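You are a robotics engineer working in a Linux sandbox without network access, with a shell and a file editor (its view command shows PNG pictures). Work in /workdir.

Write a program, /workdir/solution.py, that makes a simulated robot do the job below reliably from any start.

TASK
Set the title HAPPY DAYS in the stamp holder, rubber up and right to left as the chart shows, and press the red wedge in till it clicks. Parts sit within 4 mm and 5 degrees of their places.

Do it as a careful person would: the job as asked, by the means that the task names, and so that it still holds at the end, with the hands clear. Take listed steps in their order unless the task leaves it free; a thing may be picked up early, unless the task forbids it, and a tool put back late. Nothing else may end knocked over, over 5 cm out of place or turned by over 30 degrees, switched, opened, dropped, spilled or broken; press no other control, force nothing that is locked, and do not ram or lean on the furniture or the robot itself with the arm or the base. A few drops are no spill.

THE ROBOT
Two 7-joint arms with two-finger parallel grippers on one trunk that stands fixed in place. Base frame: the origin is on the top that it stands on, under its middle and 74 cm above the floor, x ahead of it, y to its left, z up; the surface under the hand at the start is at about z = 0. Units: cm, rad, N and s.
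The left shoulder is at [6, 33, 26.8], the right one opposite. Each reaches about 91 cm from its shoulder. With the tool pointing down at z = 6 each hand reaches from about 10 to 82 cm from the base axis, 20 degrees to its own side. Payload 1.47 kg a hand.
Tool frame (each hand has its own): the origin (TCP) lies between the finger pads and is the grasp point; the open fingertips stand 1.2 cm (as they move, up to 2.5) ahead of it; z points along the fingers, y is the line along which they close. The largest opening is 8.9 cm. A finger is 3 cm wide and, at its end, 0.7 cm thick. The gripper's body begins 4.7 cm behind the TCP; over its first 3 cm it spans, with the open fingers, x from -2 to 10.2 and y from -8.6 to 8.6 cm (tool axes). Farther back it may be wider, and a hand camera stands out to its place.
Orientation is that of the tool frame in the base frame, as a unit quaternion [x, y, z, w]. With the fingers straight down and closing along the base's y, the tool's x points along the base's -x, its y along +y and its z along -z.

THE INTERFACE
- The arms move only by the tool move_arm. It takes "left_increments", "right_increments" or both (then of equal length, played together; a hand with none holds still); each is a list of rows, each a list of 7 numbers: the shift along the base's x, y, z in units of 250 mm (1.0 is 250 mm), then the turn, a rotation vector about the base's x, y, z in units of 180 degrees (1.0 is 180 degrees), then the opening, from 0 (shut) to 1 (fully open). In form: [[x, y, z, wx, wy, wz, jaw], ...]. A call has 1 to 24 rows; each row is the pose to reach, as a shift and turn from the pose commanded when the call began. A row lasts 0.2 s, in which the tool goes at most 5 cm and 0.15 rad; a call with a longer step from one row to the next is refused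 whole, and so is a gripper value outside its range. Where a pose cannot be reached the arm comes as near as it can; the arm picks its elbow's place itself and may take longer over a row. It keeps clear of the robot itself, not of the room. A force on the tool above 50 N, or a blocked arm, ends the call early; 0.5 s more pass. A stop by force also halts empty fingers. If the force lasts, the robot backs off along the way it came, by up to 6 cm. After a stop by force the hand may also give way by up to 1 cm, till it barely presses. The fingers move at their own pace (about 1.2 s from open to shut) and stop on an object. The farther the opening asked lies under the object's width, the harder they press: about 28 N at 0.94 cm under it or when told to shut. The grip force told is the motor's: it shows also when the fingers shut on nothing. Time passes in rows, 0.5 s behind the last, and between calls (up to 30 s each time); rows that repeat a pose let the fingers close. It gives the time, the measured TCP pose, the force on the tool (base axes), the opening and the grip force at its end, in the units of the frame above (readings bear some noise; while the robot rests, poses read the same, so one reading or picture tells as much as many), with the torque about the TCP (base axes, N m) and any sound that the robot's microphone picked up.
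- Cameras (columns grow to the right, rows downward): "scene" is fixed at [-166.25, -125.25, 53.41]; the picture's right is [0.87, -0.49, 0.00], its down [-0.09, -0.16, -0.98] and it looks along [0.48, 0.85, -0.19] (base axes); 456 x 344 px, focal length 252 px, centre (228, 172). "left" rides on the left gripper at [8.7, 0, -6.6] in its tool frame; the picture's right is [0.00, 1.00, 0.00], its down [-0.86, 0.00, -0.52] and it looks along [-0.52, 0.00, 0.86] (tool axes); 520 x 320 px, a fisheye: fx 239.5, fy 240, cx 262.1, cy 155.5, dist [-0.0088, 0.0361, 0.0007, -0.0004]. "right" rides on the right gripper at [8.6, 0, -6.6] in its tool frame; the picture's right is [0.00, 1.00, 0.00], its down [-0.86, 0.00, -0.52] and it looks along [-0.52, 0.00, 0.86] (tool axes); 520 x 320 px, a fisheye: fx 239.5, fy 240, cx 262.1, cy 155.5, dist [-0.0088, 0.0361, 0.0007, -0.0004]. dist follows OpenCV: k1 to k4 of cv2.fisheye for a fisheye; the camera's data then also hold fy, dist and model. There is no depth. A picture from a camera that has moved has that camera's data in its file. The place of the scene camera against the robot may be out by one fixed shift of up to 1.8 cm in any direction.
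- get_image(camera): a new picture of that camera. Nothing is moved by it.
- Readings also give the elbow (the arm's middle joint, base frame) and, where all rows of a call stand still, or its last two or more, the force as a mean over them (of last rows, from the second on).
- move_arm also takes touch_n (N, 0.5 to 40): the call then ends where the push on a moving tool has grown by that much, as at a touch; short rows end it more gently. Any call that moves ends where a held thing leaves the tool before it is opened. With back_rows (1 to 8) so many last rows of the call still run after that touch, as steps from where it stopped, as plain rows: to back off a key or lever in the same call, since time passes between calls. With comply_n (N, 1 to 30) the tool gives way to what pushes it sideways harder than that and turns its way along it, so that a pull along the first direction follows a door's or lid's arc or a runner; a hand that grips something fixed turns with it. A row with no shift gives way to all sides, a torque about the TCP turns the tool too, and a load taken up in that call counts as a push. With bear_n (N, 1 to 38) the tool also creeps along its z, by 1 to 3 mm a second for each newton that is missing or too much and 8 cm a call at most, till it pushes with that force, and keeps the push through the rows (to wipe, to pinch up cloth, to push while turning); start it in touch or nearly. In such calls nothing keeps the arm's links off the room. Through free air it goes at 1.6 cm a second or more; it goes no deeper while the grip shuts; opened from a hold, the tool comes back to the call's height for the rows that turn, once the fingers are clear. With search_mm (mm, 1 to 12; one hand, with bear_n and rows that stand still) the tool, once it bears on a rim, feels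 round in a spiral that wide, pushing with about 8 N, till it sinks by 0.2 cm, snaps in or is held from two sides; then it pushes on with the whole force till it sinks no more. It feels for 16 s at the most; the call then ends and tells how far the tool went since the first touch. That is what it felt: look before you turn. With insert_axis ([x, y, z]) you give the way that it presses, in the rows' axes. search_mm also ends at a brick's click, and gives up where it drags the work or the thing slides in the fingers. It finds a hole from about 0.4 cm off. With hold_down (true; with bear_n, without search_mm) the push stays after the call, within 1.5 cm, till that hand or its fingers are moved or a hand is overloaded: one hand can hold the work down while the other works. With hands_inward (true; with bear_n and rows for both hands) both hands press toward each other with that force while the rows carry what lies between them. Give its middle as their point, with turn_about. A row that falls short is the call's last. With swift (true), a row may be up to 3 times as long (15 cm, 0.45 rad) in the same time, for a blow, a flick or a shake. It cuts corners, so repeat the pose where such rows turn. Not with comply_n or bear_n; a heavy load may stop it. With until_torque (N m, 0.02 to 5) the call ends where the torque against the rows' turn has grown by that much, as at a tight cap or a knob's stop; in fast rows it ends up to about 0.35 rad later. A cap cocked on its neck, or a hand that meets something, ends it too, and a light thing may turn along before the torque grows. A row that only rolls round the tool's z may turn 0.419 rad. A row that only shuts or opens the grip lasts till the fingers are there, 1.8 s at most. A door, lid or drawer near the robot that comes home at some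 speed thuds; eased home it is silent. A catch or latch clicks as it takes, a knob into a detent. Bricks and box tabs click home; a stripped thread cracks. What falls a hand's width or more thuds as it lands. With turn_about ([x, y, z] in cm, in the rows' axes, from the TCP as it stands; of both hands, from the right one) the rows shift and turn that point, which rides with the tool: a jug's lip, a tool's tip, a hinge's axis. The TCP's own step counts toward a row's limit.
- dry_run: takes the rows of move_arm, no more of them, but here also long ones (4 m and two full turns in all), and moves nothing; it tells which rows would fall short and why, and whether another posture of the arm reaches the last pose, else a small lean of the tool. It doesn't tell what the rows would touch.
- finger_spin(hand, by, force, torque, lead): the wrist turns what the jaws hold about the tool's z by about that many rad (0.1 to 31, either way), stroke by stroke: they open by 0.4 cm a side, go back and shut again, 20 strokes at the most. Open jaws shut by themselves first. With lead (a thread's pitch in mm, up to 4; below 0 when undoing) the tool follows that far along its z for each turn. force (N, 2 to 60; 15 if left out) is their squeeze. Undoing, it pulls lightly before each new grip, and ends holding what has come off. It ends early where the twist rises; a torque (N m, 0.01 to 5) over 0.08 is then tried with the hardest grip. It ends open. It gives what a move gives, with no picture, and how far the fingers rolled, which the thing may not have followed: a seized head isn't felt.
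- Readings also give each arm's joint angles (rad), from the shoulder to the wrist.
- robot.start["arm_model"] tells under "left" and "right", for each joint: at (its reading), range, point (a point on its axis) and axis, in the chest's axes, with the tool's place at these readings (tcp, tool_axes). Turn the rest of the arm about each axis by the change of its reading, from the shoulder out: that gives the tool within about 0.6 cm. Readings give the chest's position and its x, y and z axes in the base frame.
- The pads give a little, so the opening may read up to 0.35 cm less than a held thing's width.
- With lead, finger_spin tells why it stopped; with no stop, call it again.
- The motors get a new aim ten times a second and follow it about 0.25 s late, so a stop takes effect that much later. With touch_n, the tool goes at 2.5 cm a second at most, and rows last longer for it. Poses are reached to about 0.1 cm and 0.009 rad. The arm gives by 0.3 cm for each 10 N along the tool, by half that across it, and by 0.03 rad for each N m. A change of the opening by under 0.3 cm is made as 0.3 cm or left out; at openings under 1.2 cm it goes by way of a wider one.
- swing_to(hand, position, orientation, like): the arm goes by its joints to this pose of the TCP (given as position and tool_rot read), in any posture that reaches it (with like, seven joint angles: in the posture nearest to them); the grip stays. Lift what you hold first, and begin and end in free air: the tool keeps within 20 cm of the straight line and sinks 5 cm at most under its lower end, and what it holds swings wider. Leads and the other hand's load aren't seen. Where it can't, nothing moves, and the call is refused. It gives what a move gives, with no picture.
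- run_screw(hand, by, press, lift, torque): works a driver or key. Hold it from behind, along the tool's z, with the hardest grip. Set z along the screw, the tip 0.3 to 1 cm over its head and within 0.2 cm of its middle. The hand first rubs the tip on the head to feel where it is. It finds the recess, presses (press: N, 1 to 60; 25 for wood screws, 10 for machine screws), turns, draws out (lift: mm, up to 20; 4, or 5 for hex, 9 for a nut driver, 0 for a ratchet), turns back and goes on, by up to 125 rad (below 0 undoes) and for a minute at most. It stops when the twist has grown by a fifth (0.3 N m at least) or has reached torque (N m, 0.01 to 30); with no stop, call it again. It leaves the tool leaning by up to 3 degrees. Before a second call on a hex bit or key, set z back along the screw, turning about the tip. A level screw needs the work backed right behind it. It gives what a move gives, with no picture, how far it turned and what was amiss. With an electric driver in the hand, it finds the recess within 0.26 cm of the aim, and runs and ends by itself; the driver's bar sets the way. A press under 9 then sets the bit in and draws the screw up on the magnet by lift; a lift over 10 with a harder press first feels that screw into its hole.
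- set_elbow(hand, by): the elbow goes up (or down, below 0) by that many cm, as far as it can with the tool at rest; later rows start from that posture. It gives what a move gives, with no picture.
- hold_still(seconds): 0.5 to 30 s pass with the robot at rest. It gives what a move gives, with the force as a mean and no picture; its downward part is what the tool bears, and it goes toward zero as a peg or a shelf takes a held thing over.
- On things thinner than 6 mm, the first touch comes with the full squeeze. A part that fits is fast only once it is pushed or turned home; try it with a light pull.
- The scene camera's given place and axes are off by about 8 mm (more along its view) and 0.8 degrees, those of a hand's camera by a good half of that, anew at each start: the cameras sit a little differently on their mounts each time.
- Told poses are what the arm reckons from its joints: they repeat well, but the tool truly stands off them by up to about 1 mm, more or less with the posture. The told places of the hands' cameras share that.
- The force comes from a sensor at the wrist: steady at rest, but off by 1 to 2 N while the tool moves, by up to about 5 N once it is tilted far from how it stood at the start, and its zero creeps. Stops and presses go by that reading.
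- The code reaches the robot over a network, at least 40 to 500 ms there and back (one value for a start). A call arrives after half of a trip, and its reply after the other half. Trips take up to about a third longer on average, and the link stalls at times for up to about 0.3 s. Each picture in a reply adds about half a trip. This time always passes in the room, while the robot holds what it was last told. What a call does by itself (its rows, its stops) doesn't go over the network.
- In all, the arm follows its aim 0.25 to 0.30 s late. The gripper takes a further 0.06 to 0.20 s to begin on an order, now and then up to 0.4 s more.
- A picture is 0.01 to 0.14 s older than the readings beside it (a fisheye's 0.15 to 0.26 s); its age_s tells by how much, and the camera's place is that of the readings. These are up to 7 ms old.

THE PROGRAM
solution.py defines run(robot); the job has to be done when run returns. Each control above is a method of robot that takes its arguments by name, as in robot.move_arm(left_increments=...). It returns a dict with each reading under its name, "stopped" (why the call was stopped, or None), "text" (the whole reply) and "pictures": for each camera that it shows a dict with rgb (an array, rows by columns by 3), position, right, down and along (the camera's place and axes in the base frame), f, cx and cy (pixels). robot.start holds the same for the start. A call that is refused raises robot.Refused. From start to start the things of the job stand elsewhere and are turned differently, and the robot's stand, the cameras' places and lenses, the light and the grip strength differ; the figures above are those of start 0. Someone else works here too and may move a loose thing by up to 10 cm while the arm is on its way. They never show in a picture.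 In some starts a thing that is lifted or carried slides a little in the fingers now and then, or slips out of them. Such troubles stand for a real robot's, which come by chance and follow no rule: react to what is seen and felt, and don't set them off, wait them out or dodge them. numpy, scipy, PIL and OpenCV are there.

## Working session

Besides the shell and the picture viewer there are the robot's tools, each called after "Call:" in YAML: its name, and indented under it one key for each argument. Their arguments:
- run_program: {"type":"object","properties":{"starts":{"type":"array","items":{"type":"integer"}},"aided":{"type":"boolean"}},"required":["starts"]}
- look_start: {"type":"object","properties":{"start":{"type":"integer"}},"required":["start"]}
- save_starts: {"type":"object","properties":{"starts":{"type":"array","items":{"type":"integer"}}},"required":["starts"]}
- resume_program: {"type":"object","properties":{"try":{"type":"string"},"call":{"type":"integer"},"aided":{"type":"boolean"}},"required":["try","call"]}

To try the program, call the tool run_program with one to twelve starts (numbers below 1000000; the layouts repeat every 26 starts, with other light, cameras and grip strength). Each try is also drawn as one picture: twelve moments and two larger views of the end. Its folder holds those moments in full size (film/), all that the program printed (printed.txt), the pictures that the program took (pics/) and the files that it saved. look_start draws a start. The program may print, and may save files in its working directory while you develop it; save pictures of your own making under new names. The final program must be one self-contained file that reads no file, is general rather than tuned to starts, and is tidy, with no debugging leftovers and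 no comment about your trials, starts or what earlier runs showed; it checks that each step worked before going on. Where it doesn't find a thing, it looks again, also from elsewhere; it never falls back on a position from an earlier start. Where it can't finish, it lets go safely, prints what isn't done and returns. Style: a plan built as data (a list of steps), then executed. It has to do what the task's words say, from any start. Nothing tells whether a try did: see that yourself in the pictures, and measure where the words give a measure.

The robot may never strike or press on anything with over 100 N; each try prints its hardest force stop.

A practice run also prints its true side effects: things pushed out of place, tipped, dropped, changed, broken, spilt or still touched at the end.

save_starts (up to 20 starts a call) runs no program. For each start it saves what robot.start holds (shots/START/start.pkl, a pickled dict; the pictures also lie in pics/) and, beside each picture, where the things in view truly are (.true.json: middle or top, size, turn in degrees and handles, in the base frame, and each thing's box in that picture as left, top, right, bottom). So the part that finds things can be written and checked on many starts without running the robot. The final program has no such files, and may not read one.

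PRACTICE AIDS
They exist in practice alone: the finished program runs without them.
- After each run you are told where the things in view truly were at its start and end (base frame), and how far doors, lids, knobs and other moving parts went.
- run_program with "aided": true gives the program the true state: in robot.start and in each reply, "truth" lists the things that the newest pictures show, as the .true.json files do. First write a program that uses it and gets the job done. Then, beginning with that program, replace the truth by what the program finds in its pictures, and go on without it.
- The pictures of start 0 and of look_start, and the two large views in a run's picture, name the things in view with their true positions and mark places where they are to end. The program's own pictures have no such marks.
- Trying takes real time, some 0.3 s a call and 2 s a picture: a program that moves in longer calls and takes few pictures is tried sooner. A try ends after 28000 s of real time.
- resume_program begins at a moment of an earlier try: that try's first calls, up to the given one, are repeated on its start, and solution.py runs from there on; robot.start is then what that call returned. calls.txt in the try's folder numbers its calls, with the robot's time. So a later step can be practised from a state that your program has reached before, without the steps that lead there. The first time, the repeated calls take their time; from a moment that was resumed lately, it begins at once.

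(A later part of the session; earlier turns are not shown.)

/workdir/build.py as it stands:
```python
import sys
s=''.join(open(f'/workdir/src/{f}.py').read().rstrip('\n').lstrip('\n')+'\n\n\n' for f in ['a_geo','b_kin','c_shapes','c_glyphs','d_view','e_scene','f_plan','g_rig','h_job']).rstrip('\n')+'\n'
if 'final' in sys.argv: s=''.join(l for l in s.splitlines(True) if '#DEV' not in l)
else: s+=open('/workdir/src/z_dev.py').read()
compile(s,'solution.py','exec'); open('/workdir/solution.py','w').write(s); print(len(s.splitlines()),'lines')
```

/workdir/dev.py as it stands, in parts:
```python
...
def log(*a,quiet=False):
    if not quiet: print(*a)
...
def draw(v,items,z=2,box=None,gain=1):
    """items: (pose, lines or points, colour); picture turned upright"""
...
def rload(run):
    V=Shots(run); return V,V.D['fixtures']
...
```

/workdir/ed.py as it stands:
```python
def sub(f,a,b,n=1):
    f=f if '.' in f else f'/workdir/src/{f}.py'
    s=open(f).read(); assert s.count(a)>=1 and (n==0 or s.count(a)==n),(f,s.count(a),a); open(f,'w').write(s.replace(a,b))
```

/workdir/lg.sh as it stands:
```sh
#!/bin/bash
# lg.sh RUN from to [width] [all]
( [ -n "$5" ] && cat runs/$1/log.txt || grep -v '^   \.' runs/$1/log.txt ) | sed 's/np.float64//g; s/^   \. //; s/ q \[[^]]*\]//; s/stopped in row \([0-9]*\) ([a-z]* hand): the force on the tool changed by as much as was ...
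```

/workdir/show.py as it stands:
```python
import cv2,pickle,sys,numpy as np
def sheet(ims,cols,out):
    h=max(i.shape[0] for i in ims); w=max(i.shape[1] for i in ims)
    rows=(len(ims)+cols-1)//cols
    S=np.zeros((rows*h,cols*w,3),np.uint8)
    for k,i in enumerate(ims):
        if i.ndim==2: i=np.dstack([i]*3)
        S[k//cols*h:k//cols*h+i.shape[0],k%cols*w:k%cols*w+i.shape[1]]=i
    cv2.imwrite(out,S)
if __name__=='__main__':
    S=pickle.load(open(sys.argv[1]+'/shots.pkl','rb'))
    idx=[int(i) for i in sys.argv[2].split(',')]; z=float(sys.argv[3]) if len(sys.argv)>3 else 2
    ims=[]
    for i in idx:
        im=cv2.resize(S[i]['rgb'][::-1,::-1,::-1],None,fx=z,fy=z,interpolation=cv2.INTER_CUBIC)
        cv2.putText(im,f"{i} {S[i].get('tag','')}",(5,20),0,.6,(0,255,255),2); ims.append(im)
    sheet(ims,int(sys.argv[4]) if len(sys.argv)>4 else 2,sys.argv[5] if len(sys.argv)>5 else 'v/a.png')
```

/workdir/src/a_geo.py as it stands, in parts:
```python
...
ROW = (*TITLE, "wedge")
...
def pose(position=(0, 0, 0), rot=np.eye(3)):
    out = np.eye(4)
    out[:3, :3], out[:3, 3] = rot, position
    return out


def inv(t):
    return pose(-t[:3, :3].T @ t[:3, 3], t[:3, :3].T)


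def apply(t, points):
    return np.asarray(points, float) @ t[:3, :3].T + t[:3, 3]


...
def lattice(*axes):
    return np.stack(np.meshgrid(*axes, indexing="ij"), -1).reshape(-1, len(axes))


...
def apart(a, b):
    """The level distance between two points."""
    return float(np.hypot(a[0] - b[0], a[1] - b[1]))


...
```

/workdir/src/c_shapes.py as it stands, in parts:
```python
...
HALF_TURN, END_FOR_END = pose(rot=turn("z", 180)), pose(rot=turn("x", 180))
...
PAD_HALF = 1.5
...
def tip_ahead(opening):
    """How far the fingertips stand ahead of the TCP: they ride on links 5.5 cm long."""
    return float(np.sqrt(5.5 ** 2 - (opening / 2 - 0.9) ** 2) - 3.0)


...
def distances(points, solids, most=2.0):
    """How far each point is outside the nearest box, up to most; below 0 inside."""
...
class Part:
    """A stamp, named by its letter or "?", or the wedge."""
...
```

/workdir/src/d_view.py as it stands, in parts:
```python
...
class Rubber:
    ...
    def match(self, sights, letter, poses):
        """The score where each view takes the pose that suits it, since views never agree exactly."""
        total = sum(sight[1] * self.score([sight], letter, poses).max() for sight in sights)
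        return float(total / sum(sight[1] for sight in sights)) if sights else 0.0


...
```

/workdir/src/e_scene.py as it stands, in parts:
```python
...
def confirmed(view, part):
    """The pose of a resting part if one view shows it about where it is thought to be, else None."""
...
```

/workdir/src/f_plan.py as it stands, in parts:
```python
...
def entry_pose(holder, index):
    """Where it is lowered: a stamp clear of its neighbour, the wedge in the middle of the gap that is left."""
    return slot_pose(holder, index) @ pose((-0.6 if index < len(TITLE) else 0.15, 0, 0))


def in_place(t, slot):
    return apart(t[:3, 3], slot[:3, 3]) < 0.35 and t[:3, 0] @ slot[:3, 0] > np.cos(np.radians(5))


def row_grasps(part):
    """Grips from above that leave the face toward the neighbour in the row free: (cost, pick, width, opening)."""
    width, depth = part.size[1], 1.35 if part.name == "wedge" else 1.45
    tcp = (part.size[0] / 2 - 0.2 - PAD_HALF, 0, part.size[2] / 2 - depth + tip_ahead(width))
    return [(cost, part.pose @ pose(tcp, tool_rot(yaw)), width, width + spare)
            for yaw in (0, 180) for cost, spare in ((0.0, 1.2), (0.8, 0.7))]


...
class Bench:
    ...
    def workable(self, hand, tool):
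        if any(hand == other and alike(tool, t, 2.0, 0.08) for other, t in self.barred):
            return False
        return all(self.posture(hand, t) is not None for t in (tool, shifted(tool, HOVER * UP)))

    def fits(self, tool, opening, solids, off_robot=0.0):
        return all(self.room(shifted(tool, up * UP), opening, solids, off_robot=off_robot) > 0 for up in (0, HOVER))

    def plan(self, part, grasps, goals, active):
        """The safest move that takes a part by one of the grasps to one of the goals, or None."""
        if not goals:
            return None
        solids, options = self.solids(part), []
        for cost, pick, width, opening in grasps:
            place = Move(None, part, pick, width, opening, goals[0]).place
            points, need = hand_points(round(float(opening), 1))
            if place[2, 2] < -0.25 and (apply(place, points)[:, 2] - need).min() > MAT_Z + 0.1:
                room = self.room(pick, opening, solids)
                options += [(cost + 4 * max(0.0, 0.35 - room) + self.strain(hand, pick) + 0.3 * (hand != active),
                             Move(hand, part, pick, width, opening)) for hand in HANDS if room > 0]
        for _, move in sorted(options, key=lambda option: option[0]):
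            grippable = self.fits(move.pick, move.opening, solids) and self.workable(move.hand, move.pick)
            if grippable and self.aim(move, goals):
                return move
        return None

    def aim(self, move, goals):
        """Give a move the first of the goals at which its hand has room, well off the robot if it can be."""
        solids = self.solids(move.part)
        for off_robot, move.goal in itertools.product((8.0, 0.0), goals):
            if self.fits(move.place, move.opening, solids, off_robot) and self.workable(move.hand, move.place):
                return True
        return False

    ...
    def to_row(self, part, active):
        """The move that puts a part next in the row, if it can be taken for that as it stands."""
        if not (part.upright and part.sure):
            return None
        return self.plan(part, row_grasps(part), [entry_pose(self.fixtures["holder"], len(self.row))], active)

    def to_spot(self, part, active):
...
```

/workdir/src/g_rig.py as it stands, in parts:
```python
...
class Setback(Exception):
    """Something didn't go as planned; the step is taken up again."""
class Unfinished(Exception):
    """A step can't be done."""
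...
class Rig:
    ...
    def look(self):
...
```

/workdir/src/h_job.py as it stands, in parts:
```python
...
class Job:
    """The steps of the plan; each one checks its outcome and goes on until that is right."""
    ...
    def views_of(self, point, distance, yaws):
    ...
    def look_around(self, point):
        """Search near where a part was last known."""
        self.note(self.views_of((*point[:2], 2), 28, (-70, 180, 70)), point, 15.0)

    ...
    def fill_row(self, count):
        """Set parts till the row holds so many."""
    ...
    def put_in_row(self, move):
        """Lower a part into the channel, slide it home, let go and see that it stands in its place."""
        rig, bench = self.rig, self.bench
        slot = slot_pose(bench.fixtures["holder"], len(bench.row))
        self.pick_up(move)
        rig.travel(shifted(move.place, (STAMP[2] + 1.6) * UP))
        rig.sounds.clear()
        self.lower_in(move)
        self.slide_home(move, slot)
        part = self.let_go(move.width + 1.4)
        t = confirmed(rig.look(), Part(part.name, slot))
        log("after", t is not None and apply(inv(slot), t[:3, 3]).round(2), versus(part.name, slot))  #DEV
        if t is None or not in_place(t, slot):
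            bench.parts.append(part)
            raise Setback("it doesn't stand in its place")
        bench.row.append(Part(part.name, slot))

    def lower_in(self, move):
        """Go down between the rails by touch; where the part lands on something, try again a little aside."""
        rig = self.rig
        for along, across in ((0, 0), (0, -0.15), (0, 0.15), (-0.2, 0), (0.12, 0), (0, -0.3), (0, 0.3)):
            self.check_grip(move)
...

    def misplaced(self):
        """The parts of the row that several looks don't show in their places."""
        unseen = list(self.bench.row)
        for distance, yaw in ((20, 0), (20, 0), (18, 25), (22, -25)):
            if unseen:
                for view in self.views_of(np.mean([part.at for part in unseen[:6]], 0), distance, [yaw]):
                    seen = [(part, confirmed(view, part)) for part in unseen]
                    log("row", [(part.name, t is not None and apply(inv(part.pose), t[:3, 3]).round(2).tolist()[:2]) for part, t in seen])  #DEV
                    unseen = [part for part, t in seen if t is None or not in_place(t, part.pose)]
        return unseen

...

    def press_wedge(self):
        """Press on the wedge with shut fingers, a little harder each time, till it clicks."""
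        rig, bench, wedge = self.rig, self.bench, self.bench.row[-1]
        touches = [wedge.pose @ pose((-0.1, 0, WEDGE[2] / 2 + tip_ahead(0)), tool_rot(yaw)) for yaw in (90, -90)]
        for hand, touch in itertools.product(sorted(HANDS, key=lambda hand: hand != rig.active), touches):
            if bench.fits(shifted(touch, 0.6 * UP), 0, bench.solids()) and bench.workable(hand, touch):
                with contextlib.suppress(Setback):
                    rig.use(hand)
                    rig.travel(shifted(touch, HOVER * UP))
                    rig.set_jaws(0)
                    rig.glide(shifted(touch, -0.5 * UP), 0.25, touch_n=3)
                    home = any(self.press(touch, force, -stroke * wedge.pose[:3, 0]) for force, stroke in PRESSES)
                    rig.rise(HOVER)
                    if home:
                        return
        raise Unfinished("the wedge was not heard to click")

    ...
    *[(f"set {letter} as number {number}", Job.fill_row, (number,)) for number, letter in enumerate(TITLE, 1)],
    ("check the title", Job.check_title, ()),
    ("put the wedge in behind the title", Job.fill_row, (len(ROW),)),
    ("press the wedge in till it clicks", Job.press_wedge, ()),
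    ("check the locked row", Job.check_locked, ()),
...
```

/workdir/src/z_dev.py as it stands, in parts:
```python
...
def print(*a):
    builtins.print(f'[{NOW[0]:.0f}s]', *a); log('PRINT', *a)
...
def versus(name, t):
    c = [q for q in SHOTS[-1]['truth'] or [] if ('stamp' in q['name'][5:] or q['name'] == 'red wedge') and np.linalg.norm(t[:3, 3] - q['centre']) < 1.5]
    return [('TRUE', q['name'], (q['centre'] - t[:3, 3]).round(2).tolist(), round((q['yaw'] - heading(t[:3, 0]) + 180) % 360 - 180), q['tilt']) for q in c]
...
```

```bash
cd /workdir && for k in 1 19 11 18 3; do grep "after" runs/025_start$k/log.txt | tail -1 | cut -c1-200; done; ./lg.sh 025_start18 540 572 150 all; cat > t57.py <<'E'
from dev import *
V,F=rload('025_start14'); c=F['holder'][:3,3]+(0,8,3)
cv2.imwrite('o.png',np.vstack([np.hstack([draw(V[k],[],1) for k in ks]) for ks in ((62,63,64),(66,67,81))]))
E
python3 t57.py
```

```text
[619s #73] after [ 0.24 -0.02  0.  ] [('TRUE', 'red wedge', [0.06, -0.19, 0.2], -179, 0)]
[542s #50] after [ 0.2  -0.05  0.  ] [('TRUE', 'red wedge', [-0.06, -0.1, 0.2], -179, 0)]
[558s #62] after [0.13 0.12 0.  ] [('TRUE', 'red wedge', [0.0, -0.13, 0.2], 0, 0)]
[538s #60] after [0.32 0.03 0.  ] [('TRUE', 'red wedge', [-0.07, -0.31, 0.2], 0, 0)]
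[442s #52] after [0.26 0.   0.  ] [('TRUE', 'red wedge', [0.01, -0.17, 0.2], -180, 0)]
[544s #60] travel l [30.54, -2.78, 12.07] F [-0.3, -0.5, 0.1] w 3.67  
[546s #60] set_jaws l [30.54, -2.78, 12.07] F [-0.3, -0.5, -0.1] w 0.0  
[550s #60] glide l [30.63, -2.82, 8.29] F [-0.1, -0.5, 0.7] w 0.0 TOUCH17 
[553s #60] glide l [30.64, -2.85, 8.29] F [-0.5, -0.2, 2.4] w 0.0 TOUCH13 
[554s #60] glide l [30.64, -2.77, 8.58] F [-0.5, -0.7, -0.1] w 0.0  
[554s #61] PRESSED 14 False False [('red wedge', [30.6, -3.2, 4.3], 0), ('stamp holder', [30.6, -12.0, 2.7], 0)]
[558s #61] glide l [30.75, -2.92, 8.3] F [0.2, -0.9, 2.8] w 0.0 TOUCH18 
[560s #61] glide l [30.71, -2.73, 8.55] F [-0.4, -1.3, 0.0] w 0.0  
[560s #62] PRESSED 18 False False [('red wedge', [30.5, -2.9, 4.3], 0), ('stamp holder', [30.6, -12.0, 2.7], 0)]
[561s #62] glide l [30.74, -2.81, 8.29] F [0.0, -0.7, 0.4] w 0.0 TOUCH6 
[564s #62] glide l [30.77, -2.68, 8.3] F [-0.1, -2.1, 4.1] w 0.0  
[568s #62] glide l [30.72, -2.6, 8.17] F [-0.9, -1.0, 1.4] w 0.0 TOUCH16 
[569s #62] glide l [30.74, -2.48, 8.58] F [-0.2, -0.8, -0.2] w 0.0  
[569s #63] PRESSED 16 True True [('red wedge', [30.6, -2.9, 4.2], 0), ('stamp holder', [30.6, -12.0, 2.7], 0)]
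[570s #63] glide l [30.74, -2.48, 12.6] F [0.1, -0.7, -0.2] w 0.0  
[570s #63] STEP check the locked row
[572s #63] travel l [26.45, -16.34, 13.99] F [-0.1, -0.3, 0.1] w 0.0  
```

View /workdir/o.png

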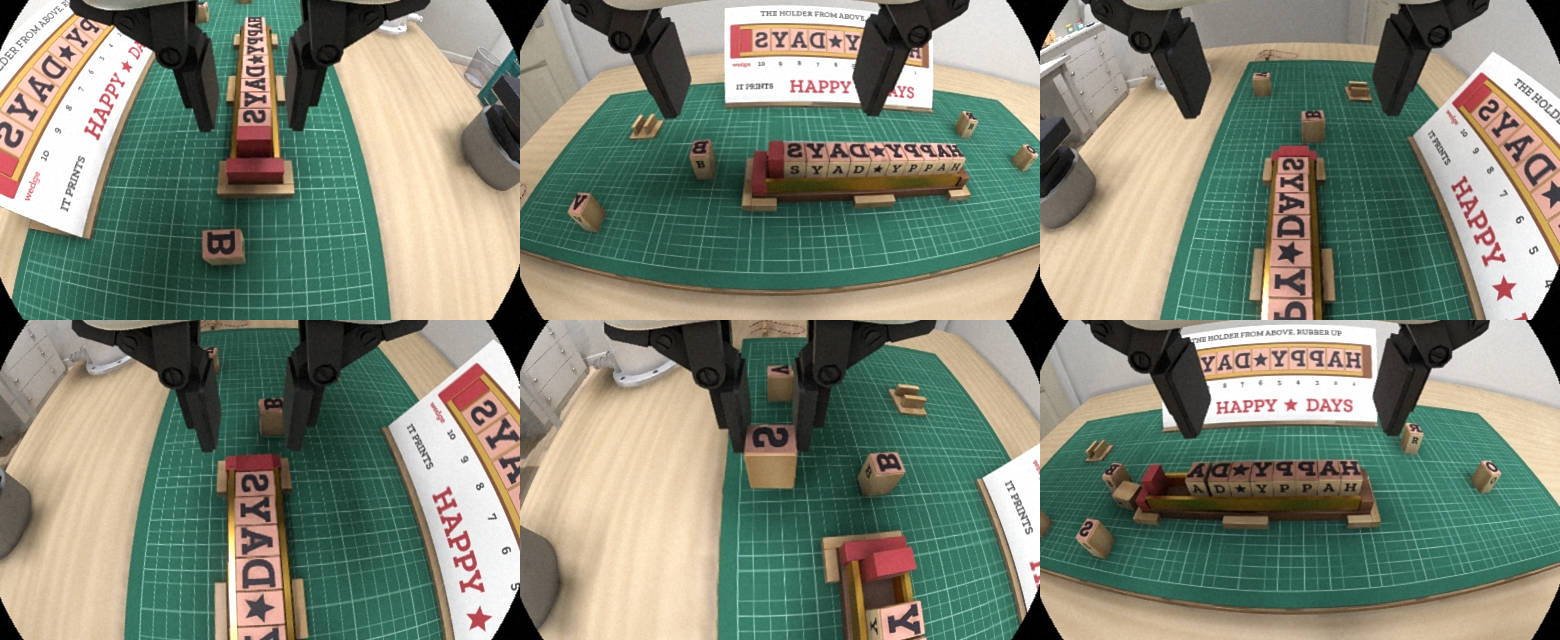

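```bash
cd /workdir && python3 - <<'E'
from ed import sub
sub('f_plan','''def in_place(t, slot):
    return apart(t[:3, 3], slot[:3, 3]) < 0.35 and t[:3, 0] @ slot[:3, 0] > np.cos(np.radians(5))
''','''def in_place(view, part):
    """Whether a view shows a part of the row in its slot; the wedge has some play till it is pressed."""
    t, play = confirmed(view, part), 0.55 if part.name == "wedge" else 0.35
    log("after", part.name, t is not None and apply(inv(part.pose), t[:3, 3]).round(2), versus(part.name, part.pose), quiet=True)  #DEV
    return t is not None and apart(t[:3, 3], part.at) < play and t[:3, 0] @ part.pose[:3, 0] > np.cos(np.radians(5))


def grips_alone(pick, width, solids):
    """Whether the pads close to a width without taking anything else between them."""
    pads = lattice(np.linspace(-PAD_HALF, PAD_HALF, 9), (-width / 2, width / 2), tip_ahead(width) - np.arange(0.3, 3, 0.4))
    return distances(apply(pick, pads), solids).min() > 0.17
''')
sub('f_plan','''            grippable = self.fits(move.pick, move.opening, solids) and self.workable(move.hand, move.pick)
            if grippable and self.aim(move, goals):
''','''            grippable = grips_alone(move.pick, move.width, solids) and self.fits(move.pick, move.opening, solids)
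            if grippable and self.workable(move.hand, move.pick) and self.aim(move, goals):
''')
sub('f_plan','''        return self.plan(part, row_grasps(part), [entry_pose(self.fixtures["holder"], len(self.row))], active)
''','''        goals = [entry_pose(self.fixtures["holder"], len(self.row))]
        move = self.plan(part, row_grasps(part), goals, active)
        if move is None and part.name == "wedge":  # it fits either way round
            part.pose = part.pose @ HALF_TURN
            move = self.plan(part, row_grasps(part), goals, active)
        return move
''')
sub('h_job','''        t = confirmed(rig.look(), Part(part.name, slot))
        log("after", t is not None and apply(inv(slot), t[:3, 3]).round(2), versus(part.name, slot))  #DEV
        if t is None or not in_place(t, slot):
            bench.parts.append(part)
            raise Setback("it doesn't stand in its place")
        bench.row.append(Part(part.name, slot))
''','''        bench.row.append(Part(part.name, slot))
        if not in_place(rig.look(), bench.row[-1]) and self.misplaced(bench.row[-1:]):
            bench.row.pop()
            bench.parts.append(part)
            raise Setback("it doesn't stand in its place")
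''')
s=open('src/h_job.py').read()
a=s.index('    def misplaced(self):'); b=s.index('    def press_wedge(self):')
s=s[:a]+'''    def misplaced(self, parts):
        """Those of some parts of the row that several looks don't show in their places."""
        for distance, yaw in ((20, 0), (20, 0), (18, 25), (22, -25)):
            if parts:
                for view in self.views_of(np.mean([part.at for part in parts[:6]], 0), distance, [yaw]):
                    parts = [part for part in parts if not in_place(view, part)]
                    log("row: unseen", [part.name for part in parts])  #DEV
        return parts

    def check_row(self):
        """See that every part of the row stands in its place, and set them again from the first that doesn't."""
        row, count = self.bench.row, len(self.bench.row)
        for _ in range(3):
            wrong = self.misplaced(row)
            if not wrong:
                return
            del row[row.index(wrong[0]):]
            self.look_around(self.bench.fixtures["holder"][:3, 3])
            self.fill_row(count)
        raise Unfinished("the row was not seen to stand right")

    def check_locked(self):
        wrong = self.misplaced(self.bench.row)
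        if wrong:
            raise Unfinished("not seen in place: " + " ".join(part.name for part in wrong))

'''+s[b:]
s=s.replace('''    ("check the title", Job.check_title, ()),
    ("put the wedge in behind the title", Job.fill_row, (len(ROW),)),
''','''    ("check the title", Job.check_row, ()),
    ("put the wedge in behind the title", Job.fill_row, (len(ROW),)),
    ("check the title and the wedge", Job.check_row, ()),
''')
open('src/h_job.py','w').write(s)
E
cp o1.txt o2.txt; OMP_NUM_THREADS=1 python3 t15.py > o1.txt; diff <(sed 's/ [0-9]*s / /' o2.txt) <(sed 's/ [0-9]*s / /' o1.txt) | grep '^[<>]' | rev | cut -c1-70 | rev; grep -c FAIL o1.txt
python3 - <<'E'
import glob,re
R=[]
for f in sorted(glob.glob('runs/01[89]*/log.txt')+glob.glob('runs/02*/log.txt')):
    for l in open(f):
        if 'PICK' in l: p=l.split('PICK')[1].split()[0]; row=float(l.strip().rstrip(']').split()[-1])>4
        m=re.match(r'\[(\d+)s #(\d+)\] held \[.*?\] \S+ (\S+)',l)
        if m: R.append((float(m[3]),p,int(row),f[5:-8],m[2]))
R.sort(); print(len(R),R[:22])
E
```

```text
0
1023 [(0.26, 'D', 0, '021_start47', '97'), (0.31, 'Y', 0, '019_start20', '108'), (0.33, 'A', 0, '019_start20', '69'), (0.36, '*', 0, '021_start33', '64'), (0.37, 'D', 0, '021_start33', '100'), (0.37, 'Y', 0, '018_start28', '43'), (0.39, 'S', 0, '020_start19', '73'), (0.39, 'wedge', 1, '025_start14', '78'), (0.4, '*', 0, '021_start49', '116'), (0.4, 'P', 0, '019_start51', '85'), (0.4, 'S', 0, '023_start104', '60'), (0.42, 'Y', 0, '019_start20', '93'), (0.43, 'P', 0, '020_start48', '56'), (0.43, 'Y', 0, '019_start20', '88'), (0.44, 'P', 0, '021_start33', '42'), (0.44, 'Y', 0, '019_start20', '103'), (0.45, 'P', 0, '022_start33', '41'), (0.45, 'Y', 0, '019_start20', '98'), (0.46, 'P', 0, '020_start20', '52'), (0.53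, 'wedge', 0, '025_start14', '67'), (0.78, 'wedge', 1, '020_start19', '105'), (0.78, 'wedge', 1, '024_start126', '88')]bash: rev: command not found
bash: rev: command not found
```

```bash
cd /workdir && diff <(sed 's/ [0-9]*s / /' o2.txt) <(sed 's/ [0-9]*s / /' o1.txt) | grep '^[<>]' | awk '{print $1,$2,substr($0,length($0)-60)}'; cat exp_drop.py
```

```text
< 9 8 p-22>68 r0.70 33,35) l l l (wedgel w1.2 p0>0 r0.62 35,25) l
< 10 w2.4 p-22>68 r0.19 40,-36) r (wedgel w1.2 p0>0 r0.68 33,32) l
> 9 .8 p-0>-0 r0.63 25,-15) (Al w1.8 p-22>68 r0.70 33,35) l l l l
> 10 3.3 p-12>-12 r0.12 28,-20) (Sl w2.4 p-22>68 r0.19 40,-36) r l
< 16 2.4 p-22>68 r0.19 30,25) l l (wedgel w1.2 p0>0 r0.48 44,25) l
> 16 .4 p-12>-12 r0.64 30,-27) (Yl w2.4 p-22>68 r0.19 30,25) l l l
< 22  w1.8 p-22>68 r0.70 31,37) l (wedgel w1.2 p0>0 r0.45 39,37) l
> 22 l w1.8 p12>12 r0.50 23,-15) (Sl w1.8 p-22>68 r0.70 31,37) l l

_pick = Job.pick_up; DROP = {}
def pick_up(self, move):
    _pick(self, move)
    rig, b = self.rig, self.bench
    rng = DROP.setdefault('rng', np.random.default_rng(int(np.asarray(rig.robot.start['pictures']['left']['rgb']).sum()) % 9973))
    n = len(b.row)
    if n in DROP.setdefault('which', list(rng.choice(10, 3, replace=False)) + [10, 10]) and move.part.upright and apart(move.goal[:3, 3], entry_pose(b.fixtures['holder'], n)[:3, 3]) < 0.1:
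        DROP['which'].remove(n)
        for _ in range(20):
            at = apply(b.fixtures['holder'], (rng.uniform(-10, 10), rng.uniform(-2.6, 2.6), rng.uniform(7, 17)))
            goal = pose(at, turn('z', rng.uniform(-60, 60)) @ turn('x', rng.normal(0, 4)) @ move.goal[:3, :3])
            t = goal @ inv(rig.load.pose)
            if b.workable(move.hand, t) and b.room(t, 4, b.solids()) > 1: break
        rig.travel(t); rig.set_jaws(move.width + 1.0); rig.set_jaws(0)
        r = rig.robot.get_image(camera=rig.active)
        q = [(q['name'], (np.array(q['centre']) - b.fixtures['holder'][:3, 3] * (1, 1, 0)).round(1).tolist(), q['yaw'], q['tilt']) for q in r.get('truth') or [] if q['name'] == {'*': 'star stamp', 'wedge': 'red wedge'}.get(move.part.name, f'letter {move.part.name.lower()} stamp')]
        log('DROP', n, move.part.name, at.round(1), q)
        self.check_grip(move)
Job.pick_up = pick_up
```

```bash
cd /workdir && python3 build.py final && python3 tidy.py; wc solution.py; ls
```

```text
1903 lines
unused ['_', '__init__']
undefined {'trouble'}
long [(1161, 123)]
['    def in_the_open(self, hand, q):', '            postures[1:1] = [bench.in_the_open(hand, q) for q in postures]', '                print(f"{name}: {trouble}")', '            print(f"Stopped: {trouble}. Not done: " + "; ".join(aim for aim, _, _ in PLAN[number:]))']
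 1903 11658 91542 solution.py
build.py
cache
dev.py
ed.py
ex1.py
exp_drop.py
exp_park.py
exp_wedge.py
g0.pkl
lg.sh
mkglyph.py
o.png
o1.txt
o2.txt
p1.py
p2.py
p3.py
p4.py
p5.py
p6.py
pics
rep.py
runs
shots
show.py
solution.py
src
src_bak_019
src_bak_022
src_bak_024
start0
t1.py
t10.py
t11.py
t12.py
t13.py
t14.py
t15.py
t15old.py
t2.py
t20.py
t21.py
t22.py
t23.py
t24.py
t25.py
t26.py
t27.py
t28.py
t29.py
t3.py
t30.py
t31.py
t32.py
t33.py
t34.py
t35.py
t36.py
t37.py
t38.py
t39.py
t4.py
t40.py
t41.py
t42.py
t43.py
t44.py
t45.py
t46.py
t47.py
t48.py
t49.py
t5.py
t50.py
t51.py
t52.py
t53.py
t54.py
t55.py
t56.py
t57.py
t6.py
t7.py
t8.py
t9.py
tab.py
tidy.py
v
```

```bash
cd /workdir && cat src/h_job.py
```

```text
# ----------------------------------------------------------------- the job

# Where the left hand looks for an overview (x, y, distance, yaw, pitch); the right hand mirrors it.
OVERVIEWS = (
    ((31, 33, 31, -50, 20), (29, 14, 29, -90, 5), (26, 24, 31, 180, 10),
     (29, 38, 29, 85, 5), (31, 24, 31, 15, 20), (28, 4, 30, 0, 25)),
    ((40, 32, 31, -70, 5), (22, 6, 30, -130, 0), (18, 22, 31, 150, 0),
     (32, 46, 31, 60, 10), (38, 18, 31, -20, 15), (24, 2, 30, 170, 15)),
)
# The presses on the wedge: the force in N, and how far the wedge is first stroked toward the holder's red end.
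PRESSES = ((14, 0.0), (18, 0.0), (16, 0.35), (24, 0.0), (22, 0.35))
TRIES = 50


class Job:
    """The steps of the plan; each one checks its outcome and goes on until that is right."""

    def __init__(self, robot):
        self.rig = Rig(robot)
        self.bench = self.rig.bench
        self.overviews = list(8 * OVERVIEWS)
        self.felt_off = dict.fromkeys(HANDS, 0.0)  # how far beside its seen place each hand has felt the channel

    # -- looking

    def survey(self):
        """Look over the whole bench, and again from elsewhere if something is missing."""
        views = []
        for _ in OVERVIEWS:
            if not self.overviews:
                raise Unfinished("a part was not found, or not where it can be gripped")
            views += self.overview(self.overviews.pop(0))
            if self.read_bench(views):
                return
        if self.bench.fixtures is None:
            raise Unfinished("the board with the holder was not found")

    def overview(self, looks):
        rig, views = self.rig, []
        for hand in sorted(HANDS, key=lambda hand: hand != rig.active):
            rig.use(hand)
            rig.set_jaws(OPEN)
            side = 1 if hand == "left" else -1
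            for x, y, distance, yaw, pitch in looks:
                with contextlib.suppress(Setback):
                    rig.travel(view_pose((x, side * y, 2), distance, side * yaw, pitch))
                    views.append(rig.look())
        return views

    def read_bench(self, views):
        """Find everything in the views; tells whether all that is still needed was found."""
        rig, bench = self.rig, self.bench
        if bench.fixtures is None:
            rig.mounts = fit_mounts(views) or {}
            for view in views:
                view.remount(rig.mounts.get(view.hand))
            bench.fixtures = find_fixtures(views) if rig.mounts else None
            if bench.fixtures is None:
                return False
        for view in views:
            view.screens = fixture_solids(bench.fixtures)[:1]
        area = Plan((2, -64), (60, 64), 0.2)
        bench.parts = self.loose(find_wedge(views, bench.fixtures, area) + upright_stamps(views, bench.fixtures))
        missing = Counter(ROW[len(bench.row):]) - Counter(part.name for part in bench.parts)
        fallen = fallen_stamps(views, bench.fixtures, bench.parts + bench.row, area) if missing else []
        bench.parts += fallen
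        log("bench", [(p.name, p.at.round(1).tolist(), int(p.sure)) for p in bench.parts], bench.fixtures["holder"][:2, 3], missing)  #DEV
        return "wedge" not in missing and len(fallen) >= sum(missing.values())

    def loose(self, parts):
        return thinned([(0, part) for part in parts], self.bench.row)

    def views_of(self, point, distance, yaws):
        views = []
        for yaw in yaws:
            found = self.bench.viewpoint(point, distance, yaw, self.rig.active)
            if found and all(np.linalg.norm(found[1] - view.tool) > 2 for view in views):
                with contextlib.suppress(Setback):
                    self.rig.use(found[0])
                    self.rig.travel(found[1])
                    if self.rig.width() < OPEN - 1:
                        self.rig.set_jaws(OPEN)
                    views.append(self.rig.look())
        return views

    def inspect(self, part):
        """Look closely at a part from the sides that show its way round, and note what stands there."""
        bench = self.bench
        toward = heading(part.pose[:3, int(part.name == "wedge")] if abs(part.pose[2, 2]) > 0.7 else part.pose[:3, 2])
        sides = (0, 180) if part.upright and part.name in OUTLINES else (0, 90, 180)
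        views = self.views_of(part.at, 20, [toward + side for side in sides])
        if len(views) < 2:
            views += self.views_of(part.at, 24, [toward - 90, toward + 90])
        part.checked = True
        if len(views) < 2:
            return
        bench.parts.remove(part)
        self.note(views, part.at, 4.0)
        seen = next((other for other in bench.parts if apart(other.at, part.at) < 1.2), None)
        if seen is None and part.name != "?":
            self.look_around(part.at)
        elif seen and seen.upright and seen.name in TITLE:
            agreement = seen.pose[:3, 0] @ part.pose[:3, 0]
            seen.add_lead(part.lead * agreement if seen.name == part.name and abs(agreement) > 0.96 else 0)
            self.tell_way_round(seen)

    def tell_way_round(self, part):
        """Look at a nearly symmetric letter from more and more sides till it is clear where its head is."""
        for side in (20, -20, 40, -40):
            if part.lead < 0.0035:
                toward = heading(part.pose[:3, 0]) + side
                for view in self.views_of(part.at, 17, (toward + 180, toward)):
                    part.add_lead(lead_of([view], part) / 2)
                log("way round", round(heading(part.pose[:3, 0])), round(part.lead, 4), versus(part.name, part.pose))  #DEV

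    def note(self, views, centre, reach):
        """Bring the known parts around a point up to date from views of it."""
        bench, area = self.bench, Plan(centre - reach, centre + reach, 0.2)
        seen = [part for part in upright_stamps(views, bench.fixtures) if apart(part.at, centre) < reach + 9]
        seen = self.loose(find_wedge(views, bench.fixtures, area) + seen)
        if all(apart(part.at, centre) > 1.2 for part in seen):
            seen += fallen_stamps(views, bench.fixtures, seen + bench.row, area)
        for part in seen:
            part.checked = part.checked or apart(part.at, centre) < 1.2
        log("noted", [(p.name, p.at.round(2).tolist(), round(heading(p.pose[:3, 0])), round(p.pose[2, 2], 2), int(p.sure), int(p.checked)) for p in seen if apart(p.at, centre) < reach + 1], LAST.pop('read', ''), LAST.pop('wedge', ''))  #DEV
        bench.merge(seen)

    def look_around(self, point):
        """Search near where a part was last known."""
        self.note(self.views_of((*point[:2], 2), 28, (-70, 180, 70)), point, 15.0)

    # -- setting a part

    def fill_row(self, count):
        """Set parts till the row holds so many."""
        row = self.bench.row
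        for _ in range(TRIES * (count - len(row))):
            name = ROW[len(row)]
            try:
                self.advance(name)
            except Setback as trouble:
                print(f"{name}: {trouble}")
                self.recover()
            if len(row) == count:
                return
        if len(row) < count:
            raise Unfinished(f"{ROW[len(row)]} could not be set")

    def advance(self, name):
        """Do the next useful thing for a part: find it, inspect it, free it, stand it up or set it."""
        bench, active = self.bench, self.rig.active
        wanted = [part for part in bench.parts if part.name == name]
        unread = [part for part in bench.parts if part.name == "?" and name != "wedge"]
        parts = bench.in_the_way() or wanted or unread
        if not parts:
            return self.survey()
        for move in (bench.to_row(part, active) for part in parts if part.checked and part.name == name):
            if move:
                return self.put_in_row(move)
        parts.sort(key=lambda part: not part.upright)
        to_come = (*ROW[len(bench.row):], "?")
        crowding = [other for other in bench.parts
                    if other not in parts and other.name in to_come and apart(other.at, parts[0].at) < 9]
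        for part in parts + crowding:
            if not part.checked:
                return self.inspect(part)
            move = bench.to_spot(part, active)
            if move:
                return self.put_aside(move)
        return self.survey()

    def pick_up(self, move):
        """Check from just above that the part is still there, then grip and lift it."""
        rig, bench, part = self.rig, self.bench, move.part
        log("PICK", part.name, move.hand, part.at.round(2), "w", move.width, "open", round(move.opening, 1), "pitch", round(np.degrees(np.arcsin(move.pick[2, 0]))), "goal", move.goal[:3, 3].round(1))  #DEV
        rig.use(move.hand)
        if abs(rig.width() - move.opening) > 0.2:
            rig.set_jaws(move.opening)
        rig.travel(shifted(move.pick, HOVER * UP))
        view = rig.look()
        t = confirmed(view, part)
        bench.parts.remove(part)
        bench.merge([other for other in self.loose(upright_stamps([view], bench.fixtures))
                     if apart(other.at, part.at) < 12 and (t is None or apart(other.at, part.at) > 1.5)])
        if t is None:
            self.look_around(part.at)
            raise Setback("it is no longer where it was seen")
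        log("hover", (t[:3, 3] - part.at).round(2), round(np.degrees(angle_of(t[:3, :3] @ part.pose[:3, :3].T)[2]), 1), versus(part.name, t))  #DEV
        if part.upright or apart(t[:3, 3], part.at) > 0.3:
            move.pick, part.pose = t @ inv(part.pose) @ move.pick, t
        bench.parts.append(part)
        if bench.room(move.pick, move.opening, bench.solids(part)) < -0.08:
            raise Setback("there is no room for the fingers")
        if not rig.in_reach(move.pick) or rig.glide(move.pick, 0.5, touch_n=4):
            bench.barred.append((move.hand, move.pick))
            part.checked = False
            raise Setback("the fingers did not get down beside it")
        rig.set_jaws(0)
        if abs(rig.width() - move.width) > 0.4:
            part.checked = False
            rig.set_jaws(move.opening)
            raise Setback("the grip missed")
        bench.parts.remove(part)
        rig.load = replace(part, pose=inv(move.pick) @ part.pose, checked=False)
        rig.rise(max(HOVER, MAT_Z + STAMP[2] + 1.0 - part.corners[:, 2].min()))
        self.check_grip(move)

    def check_grip(self, move):
        if abs(self.rig.width() - move.width) > 0.6:
            raise Setback("it slipped out of the fingers")

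    def held(self):
        return replace(self.rig.load, pose=self.rig.tool() @ self.rig.load.pose)

    def measure_load(self):
        """See how the held part sits in the fingers now."""
        part = self.held()
        t, fit = held_pose(self.rig.look(), part)
        log("held", (t[:3, 3] - part.at).round(2), round(np.degrees(angle_of(t[:3, :3] @ part.pose[:3, :3].T) @ self.rig.tool()[:3, 1]), 1), round(fit, 2), versus(part.name, part.pose))  #DEV
        moved = np.linalg.norm(t[:3, 3] - part.at) > 0.2 or not alike(t, part.pose, 0.2, 0.09)
        if moved and fit > 0.85:
            self.rig.load.pose = inv(self.rig.tool()) @ t

    def let_go(self, opening):
        """Open the fingers and rise; gives the part as it was left."""
        part, self.rig.load = self.held(), None
        self.rig.set_jaws(opening)
        self.rig.rise(HOVER + 0.5)
        return part

    def put_aside(self, move):
        self.pick_up(move)
        self.bench.vacated.append(move.part.pose)
        self.set_down(move)

    def set_down(self, move):
        """Lower the held part onto its free place till it touches."""
        rig = self.rig
        rig.travel(shifted(move.place, HOVER * UP))
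        self.check_grip(move)
        if rig.load.name != "?":
            self.measure_load()
        place = move.goal @ inv(rig.load.pose)
        if not (self.bench.fits(place, move.opening, self.bench.solids()) and self.bench.workable(move.hand, place)):
            place = move.place
        rig.glide(shifted(place, -0.3 * UP), 0.3, touch_n=3)
        self.check_grip(move)
        if rig.tool()[2, 3] - place[2, 3] > 1.1:
            self.bench.parts.append(Part("?", move.goal, False))
            raise Setback("something is in the way on the free place")
        part = self.let_go(move.width + 1.4)
        part.pose = move.goal
        self.bench.parts.append(part)

    def put_in_row(self, move):
        """Lower a part into the channel, slide it home, let go and see that it stands in its place."""
        rig, bench = self.rig, self.bench
        slot = slot_pose(bench.fixtures["holder"], len(bench.row))
        self.pick_up(move)
        rig.travel(shifted(move.place, (STAMP[2] + 1.6) * UP))
        rig.sounds.clear()
        self.lower_in(move)
        self.slide_home(move, slot)
        part = self.let_go(move.width + 1.4)
        bench.row.append(Part(part.name, slot))
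        if not in_place(rig.look(), bench.row[-1]) and self.misplaced(bench.row[-1:]):
            bench.row.pop()
            bench.parts.append(part)
            raise Setback("it doesn't stand in its place")

    def lower_in(self, move):
        """Go down between the rails by touch; where the part lands on something, try again a little aside."""
        rig = self.rig
        for along, across in ((0, 0), (0, -0.15), (0, 0.15), (-0.2, 0), (0.12, 0), (0, -0.3), (0, 0.3)):
            self.check_grip(move)
            self.measure_load()
            place = move.goal @ pose((along, self.felt_off[move.hand] + across, 0)) @ inv(rig.load.pose)
            if self.bench.room(place, move.opening, self.bench.solids()) < -0.1:
                raise Setback("it has slid too far in the fingers")
            above = raised(place, rig.tool()[2, 3])
            rig.glide(above)
            if self.feel_down(place, move.goal[:3, 1]):
                self.felt_off[move.hand] = float(np.clip(apply(inv(move.goal), self.held().at)[1], -0.4, 0.4))
                return self.check_grip(move)
            rig.glide(above, 1.5)
        self.bench.parts.append(Part("?", move.goal, False))
        raise Setback("it doesn't go in between the rails")

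    def feel_down(self, place, across):
        """Lower the tool, giving way to a rail's edge that pushes it aside; tells whether it got down."""
        rig = self.rig
        free = rig.force()
        for _ in range(4):
            rig.glide(shifted(place, -0.4 * UP), 0.25, touch_n=5)
            short = rig.tool()[2, 3] - place[2, 3]
            force = rig.force(0.15 * (short > 0.7)) - free
            push = force @ across
            log("lowered", round(short, 2), "push", round(push, 1), round(force[2], 1), "at", round(rig.tool()[0, 3], 2))  #DEV
            if short < 0.7:
                rig.glide(shifted(rig.tool(), 0.1 * UP + np.clip(0.02 * push, -0.1, 0.1) * across))
                return True
            if abs(push) > 0.7:
                place = shifted(place, 0.1 * np.sign(push) * across)
                rig.glide(shifted(place, (short + 0.2) * UP))
            elif force[2] > 1.2:
                break
        return False

    def slide_home(self, move, slot):
        """Slide a stamp up to its neighbour, or the wedge up to the holder's red end."""
        rig, along = self.rig, unit(slot[:3, 3] - move.goal[:3, 3])
        for force, slack in ((3, -0.3), (4, 0.16), (6, 0.24)):
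            to_go = (slot[:3, 3] - self.held().at) @ along
            if to_go > slack:
                rig.glide(shifted(rig.tool(), (to_go + 0.6) * along), 0.08, touch_n=force)
        self.check_grip(move)

    def recover(self):
        """After a setback: get clear, and put down or look for what was being carried."""
        rig, bench = self.rig, self.bench
        lost = self.held() if rig.load and rig.width() < 0.8 else None
        if lost:
            rig.load = None
        if rig.tool()[2, 3] < 11.5:
            rig.glide(raised(rig.tool(), 12), 1.5)
        if lost:
            self.look_around(lost.at)
        for _ in range(3):
            if rig.load:
                part = self.held()
                move = Move(rig.active, part, rig.tool(), rig.width(), rig.width() + 1.2)
                if rig.width() < 0.8:
                    rig.load = None
                elif bench.aim(move, bench.spots(part, squared(part.pose[:3, :3]))):
                    with contextlib.suppress(Setback):
                        self.set_down(move)
        if rig.load:
            raise Unfinished("no place was found to put the held part down")

    # -- finishing

    def misplaced(self, parts):
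        """Those of some parts of the row that several looks don't show in their places."""
        for distance, yaw in ((20, 0), (20, 0), (18, 25), (22, -25)):
            if parts:
                for view in self.views_of(np.mean([part.at for part in parts[:6]], 0), distance, [yaw]):
                    parts = [part for part in parts if not in_place(view, part)]
                    log("row: unseen", [part.name for part in parts])  #DEV
        return parts

    def check_row(self):
        """See that every part of the row stands in its place, and set them again from the first that doesn't."""
        row, count = self.bench.row, len(self.bench.row)
        for _ in range(3):
            wrong = self.misplaced(row)
            if not wrong:
                return
            del row[row.index(wrong[0]):]
            self.look_around(self.bench.fixtures["holder"][:3, 3])
            self.fill_row(count)
        raise Unfinished("the row was not seen to stand right")

    def check_locked(self):
        wrong = self.misplaced(self.bench.row)
        if wrong:
            raise Unfinished("not seen in place: " + " ".join(part.name for part in wrong))

    def press_wedge(self):
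        """Press on the wedge with shut fingers, a little harder each time, till it clicks."""
        rig, bench, wedge = self.rig, self.bench, self.bench.row[-1]
        touches = [wedge.pose @ pose((-0.1, 0, WEDGE[2] / 2 + tip_ahead(0)), tool_rot(yaw)) for yaw in (90, -90)]
        for hand, touch in itertools.product(sorted(HANDS, key=lambda hand: hand != rig.active), touches):
            if bench.fits(shifted(touch, 0.6 * UP), 0, bench.solids()) and bench.workable(hand, touch):
                with contextlib.suppress(Setback):
                    rig.use(hand)
                    rig.travel(shifted(touch, HOVER * UP))
                    rig.set_jaws(0)
                    rig.glide(shifted(touch, -0.5 * UP), 0.25, touch_n=3)
                    home = any(self.press(touch, force, -stroke * wedge.pose[:3, 0]) for force, stroke in PRESSES)
                    rig.rise(HOVER)
                    if home:
                        return
        raise Unfinished("the wedge was not heard to click")

    def press(self, touch, force, stroke):
        """Press once, after a light stroke along the wedge's top if one is given; tells whether it clicked home."""
        rig = self.rig
        if stroke.any():
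            rig.glide(shifted(touch, -0.5 * UP), 0.1, touch_n=3)
            rig.glide(shifted(rig.tool(), stroke), 0.04, bear_n=5)
        rig.glide(shifted(touch, stroke - 1.3 * UP), 0.07, touch_n=force)
        seated = rig.tool()[2, 3] - touch[2, 3] < 0.3
        rig.rise(0.4)
        return seated and any(word in sound for sound in rig.sounds for word in ("snap", "click"))

    def withdraw(self):
        """Leave the working hand open, empty and well above the bench."""
        rig = self.rig
        if rig.load:
            rig.glide(shifted(rig.tool(), -self.held().corners[:, 2].min() * UP), 0.5, touch_n=3)
            self.let_go(rig.width() + 1.4)
        rig.glide(raised(rig.tool(), 24))
        rig.set_jaws(OPEN)


# Each step: what it achieves, the method that does it, and that method's arguments.
PLAN = [
    ("find the holder and the parts", Job.survey, ()),
    *[(f"set {letter} as number {number}", Job.fill_row, (number,)) for number, letter in enumerate(TITLE, 1)],
    ("check the title", Job.check_row, ()),
    ("put the wedge in behind the title", Job.fill_row, (len(ROW),)),
    ("check the title and the wedge", Job.check_row, ()),
    ("press the wedge in till it clicks", Job.press_wedge, ()),
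    ("check the locked row", Job.check_locked, ()),
]


def run(robot):
    job = Job(robot)
    for number, (_, step, arguments) in enumerate(PLAN):
        log("STEP", _)  #DEV
        try:
            step(job, *arguments)
        except (Unfinished, Setback, robot.Refused) as trouble:
            print(f"Stopped: {trouble}. Not done: " + "; ".join(aim for aim, _, _ in PLAN[number:]))
            break
    job.withdraw()
```

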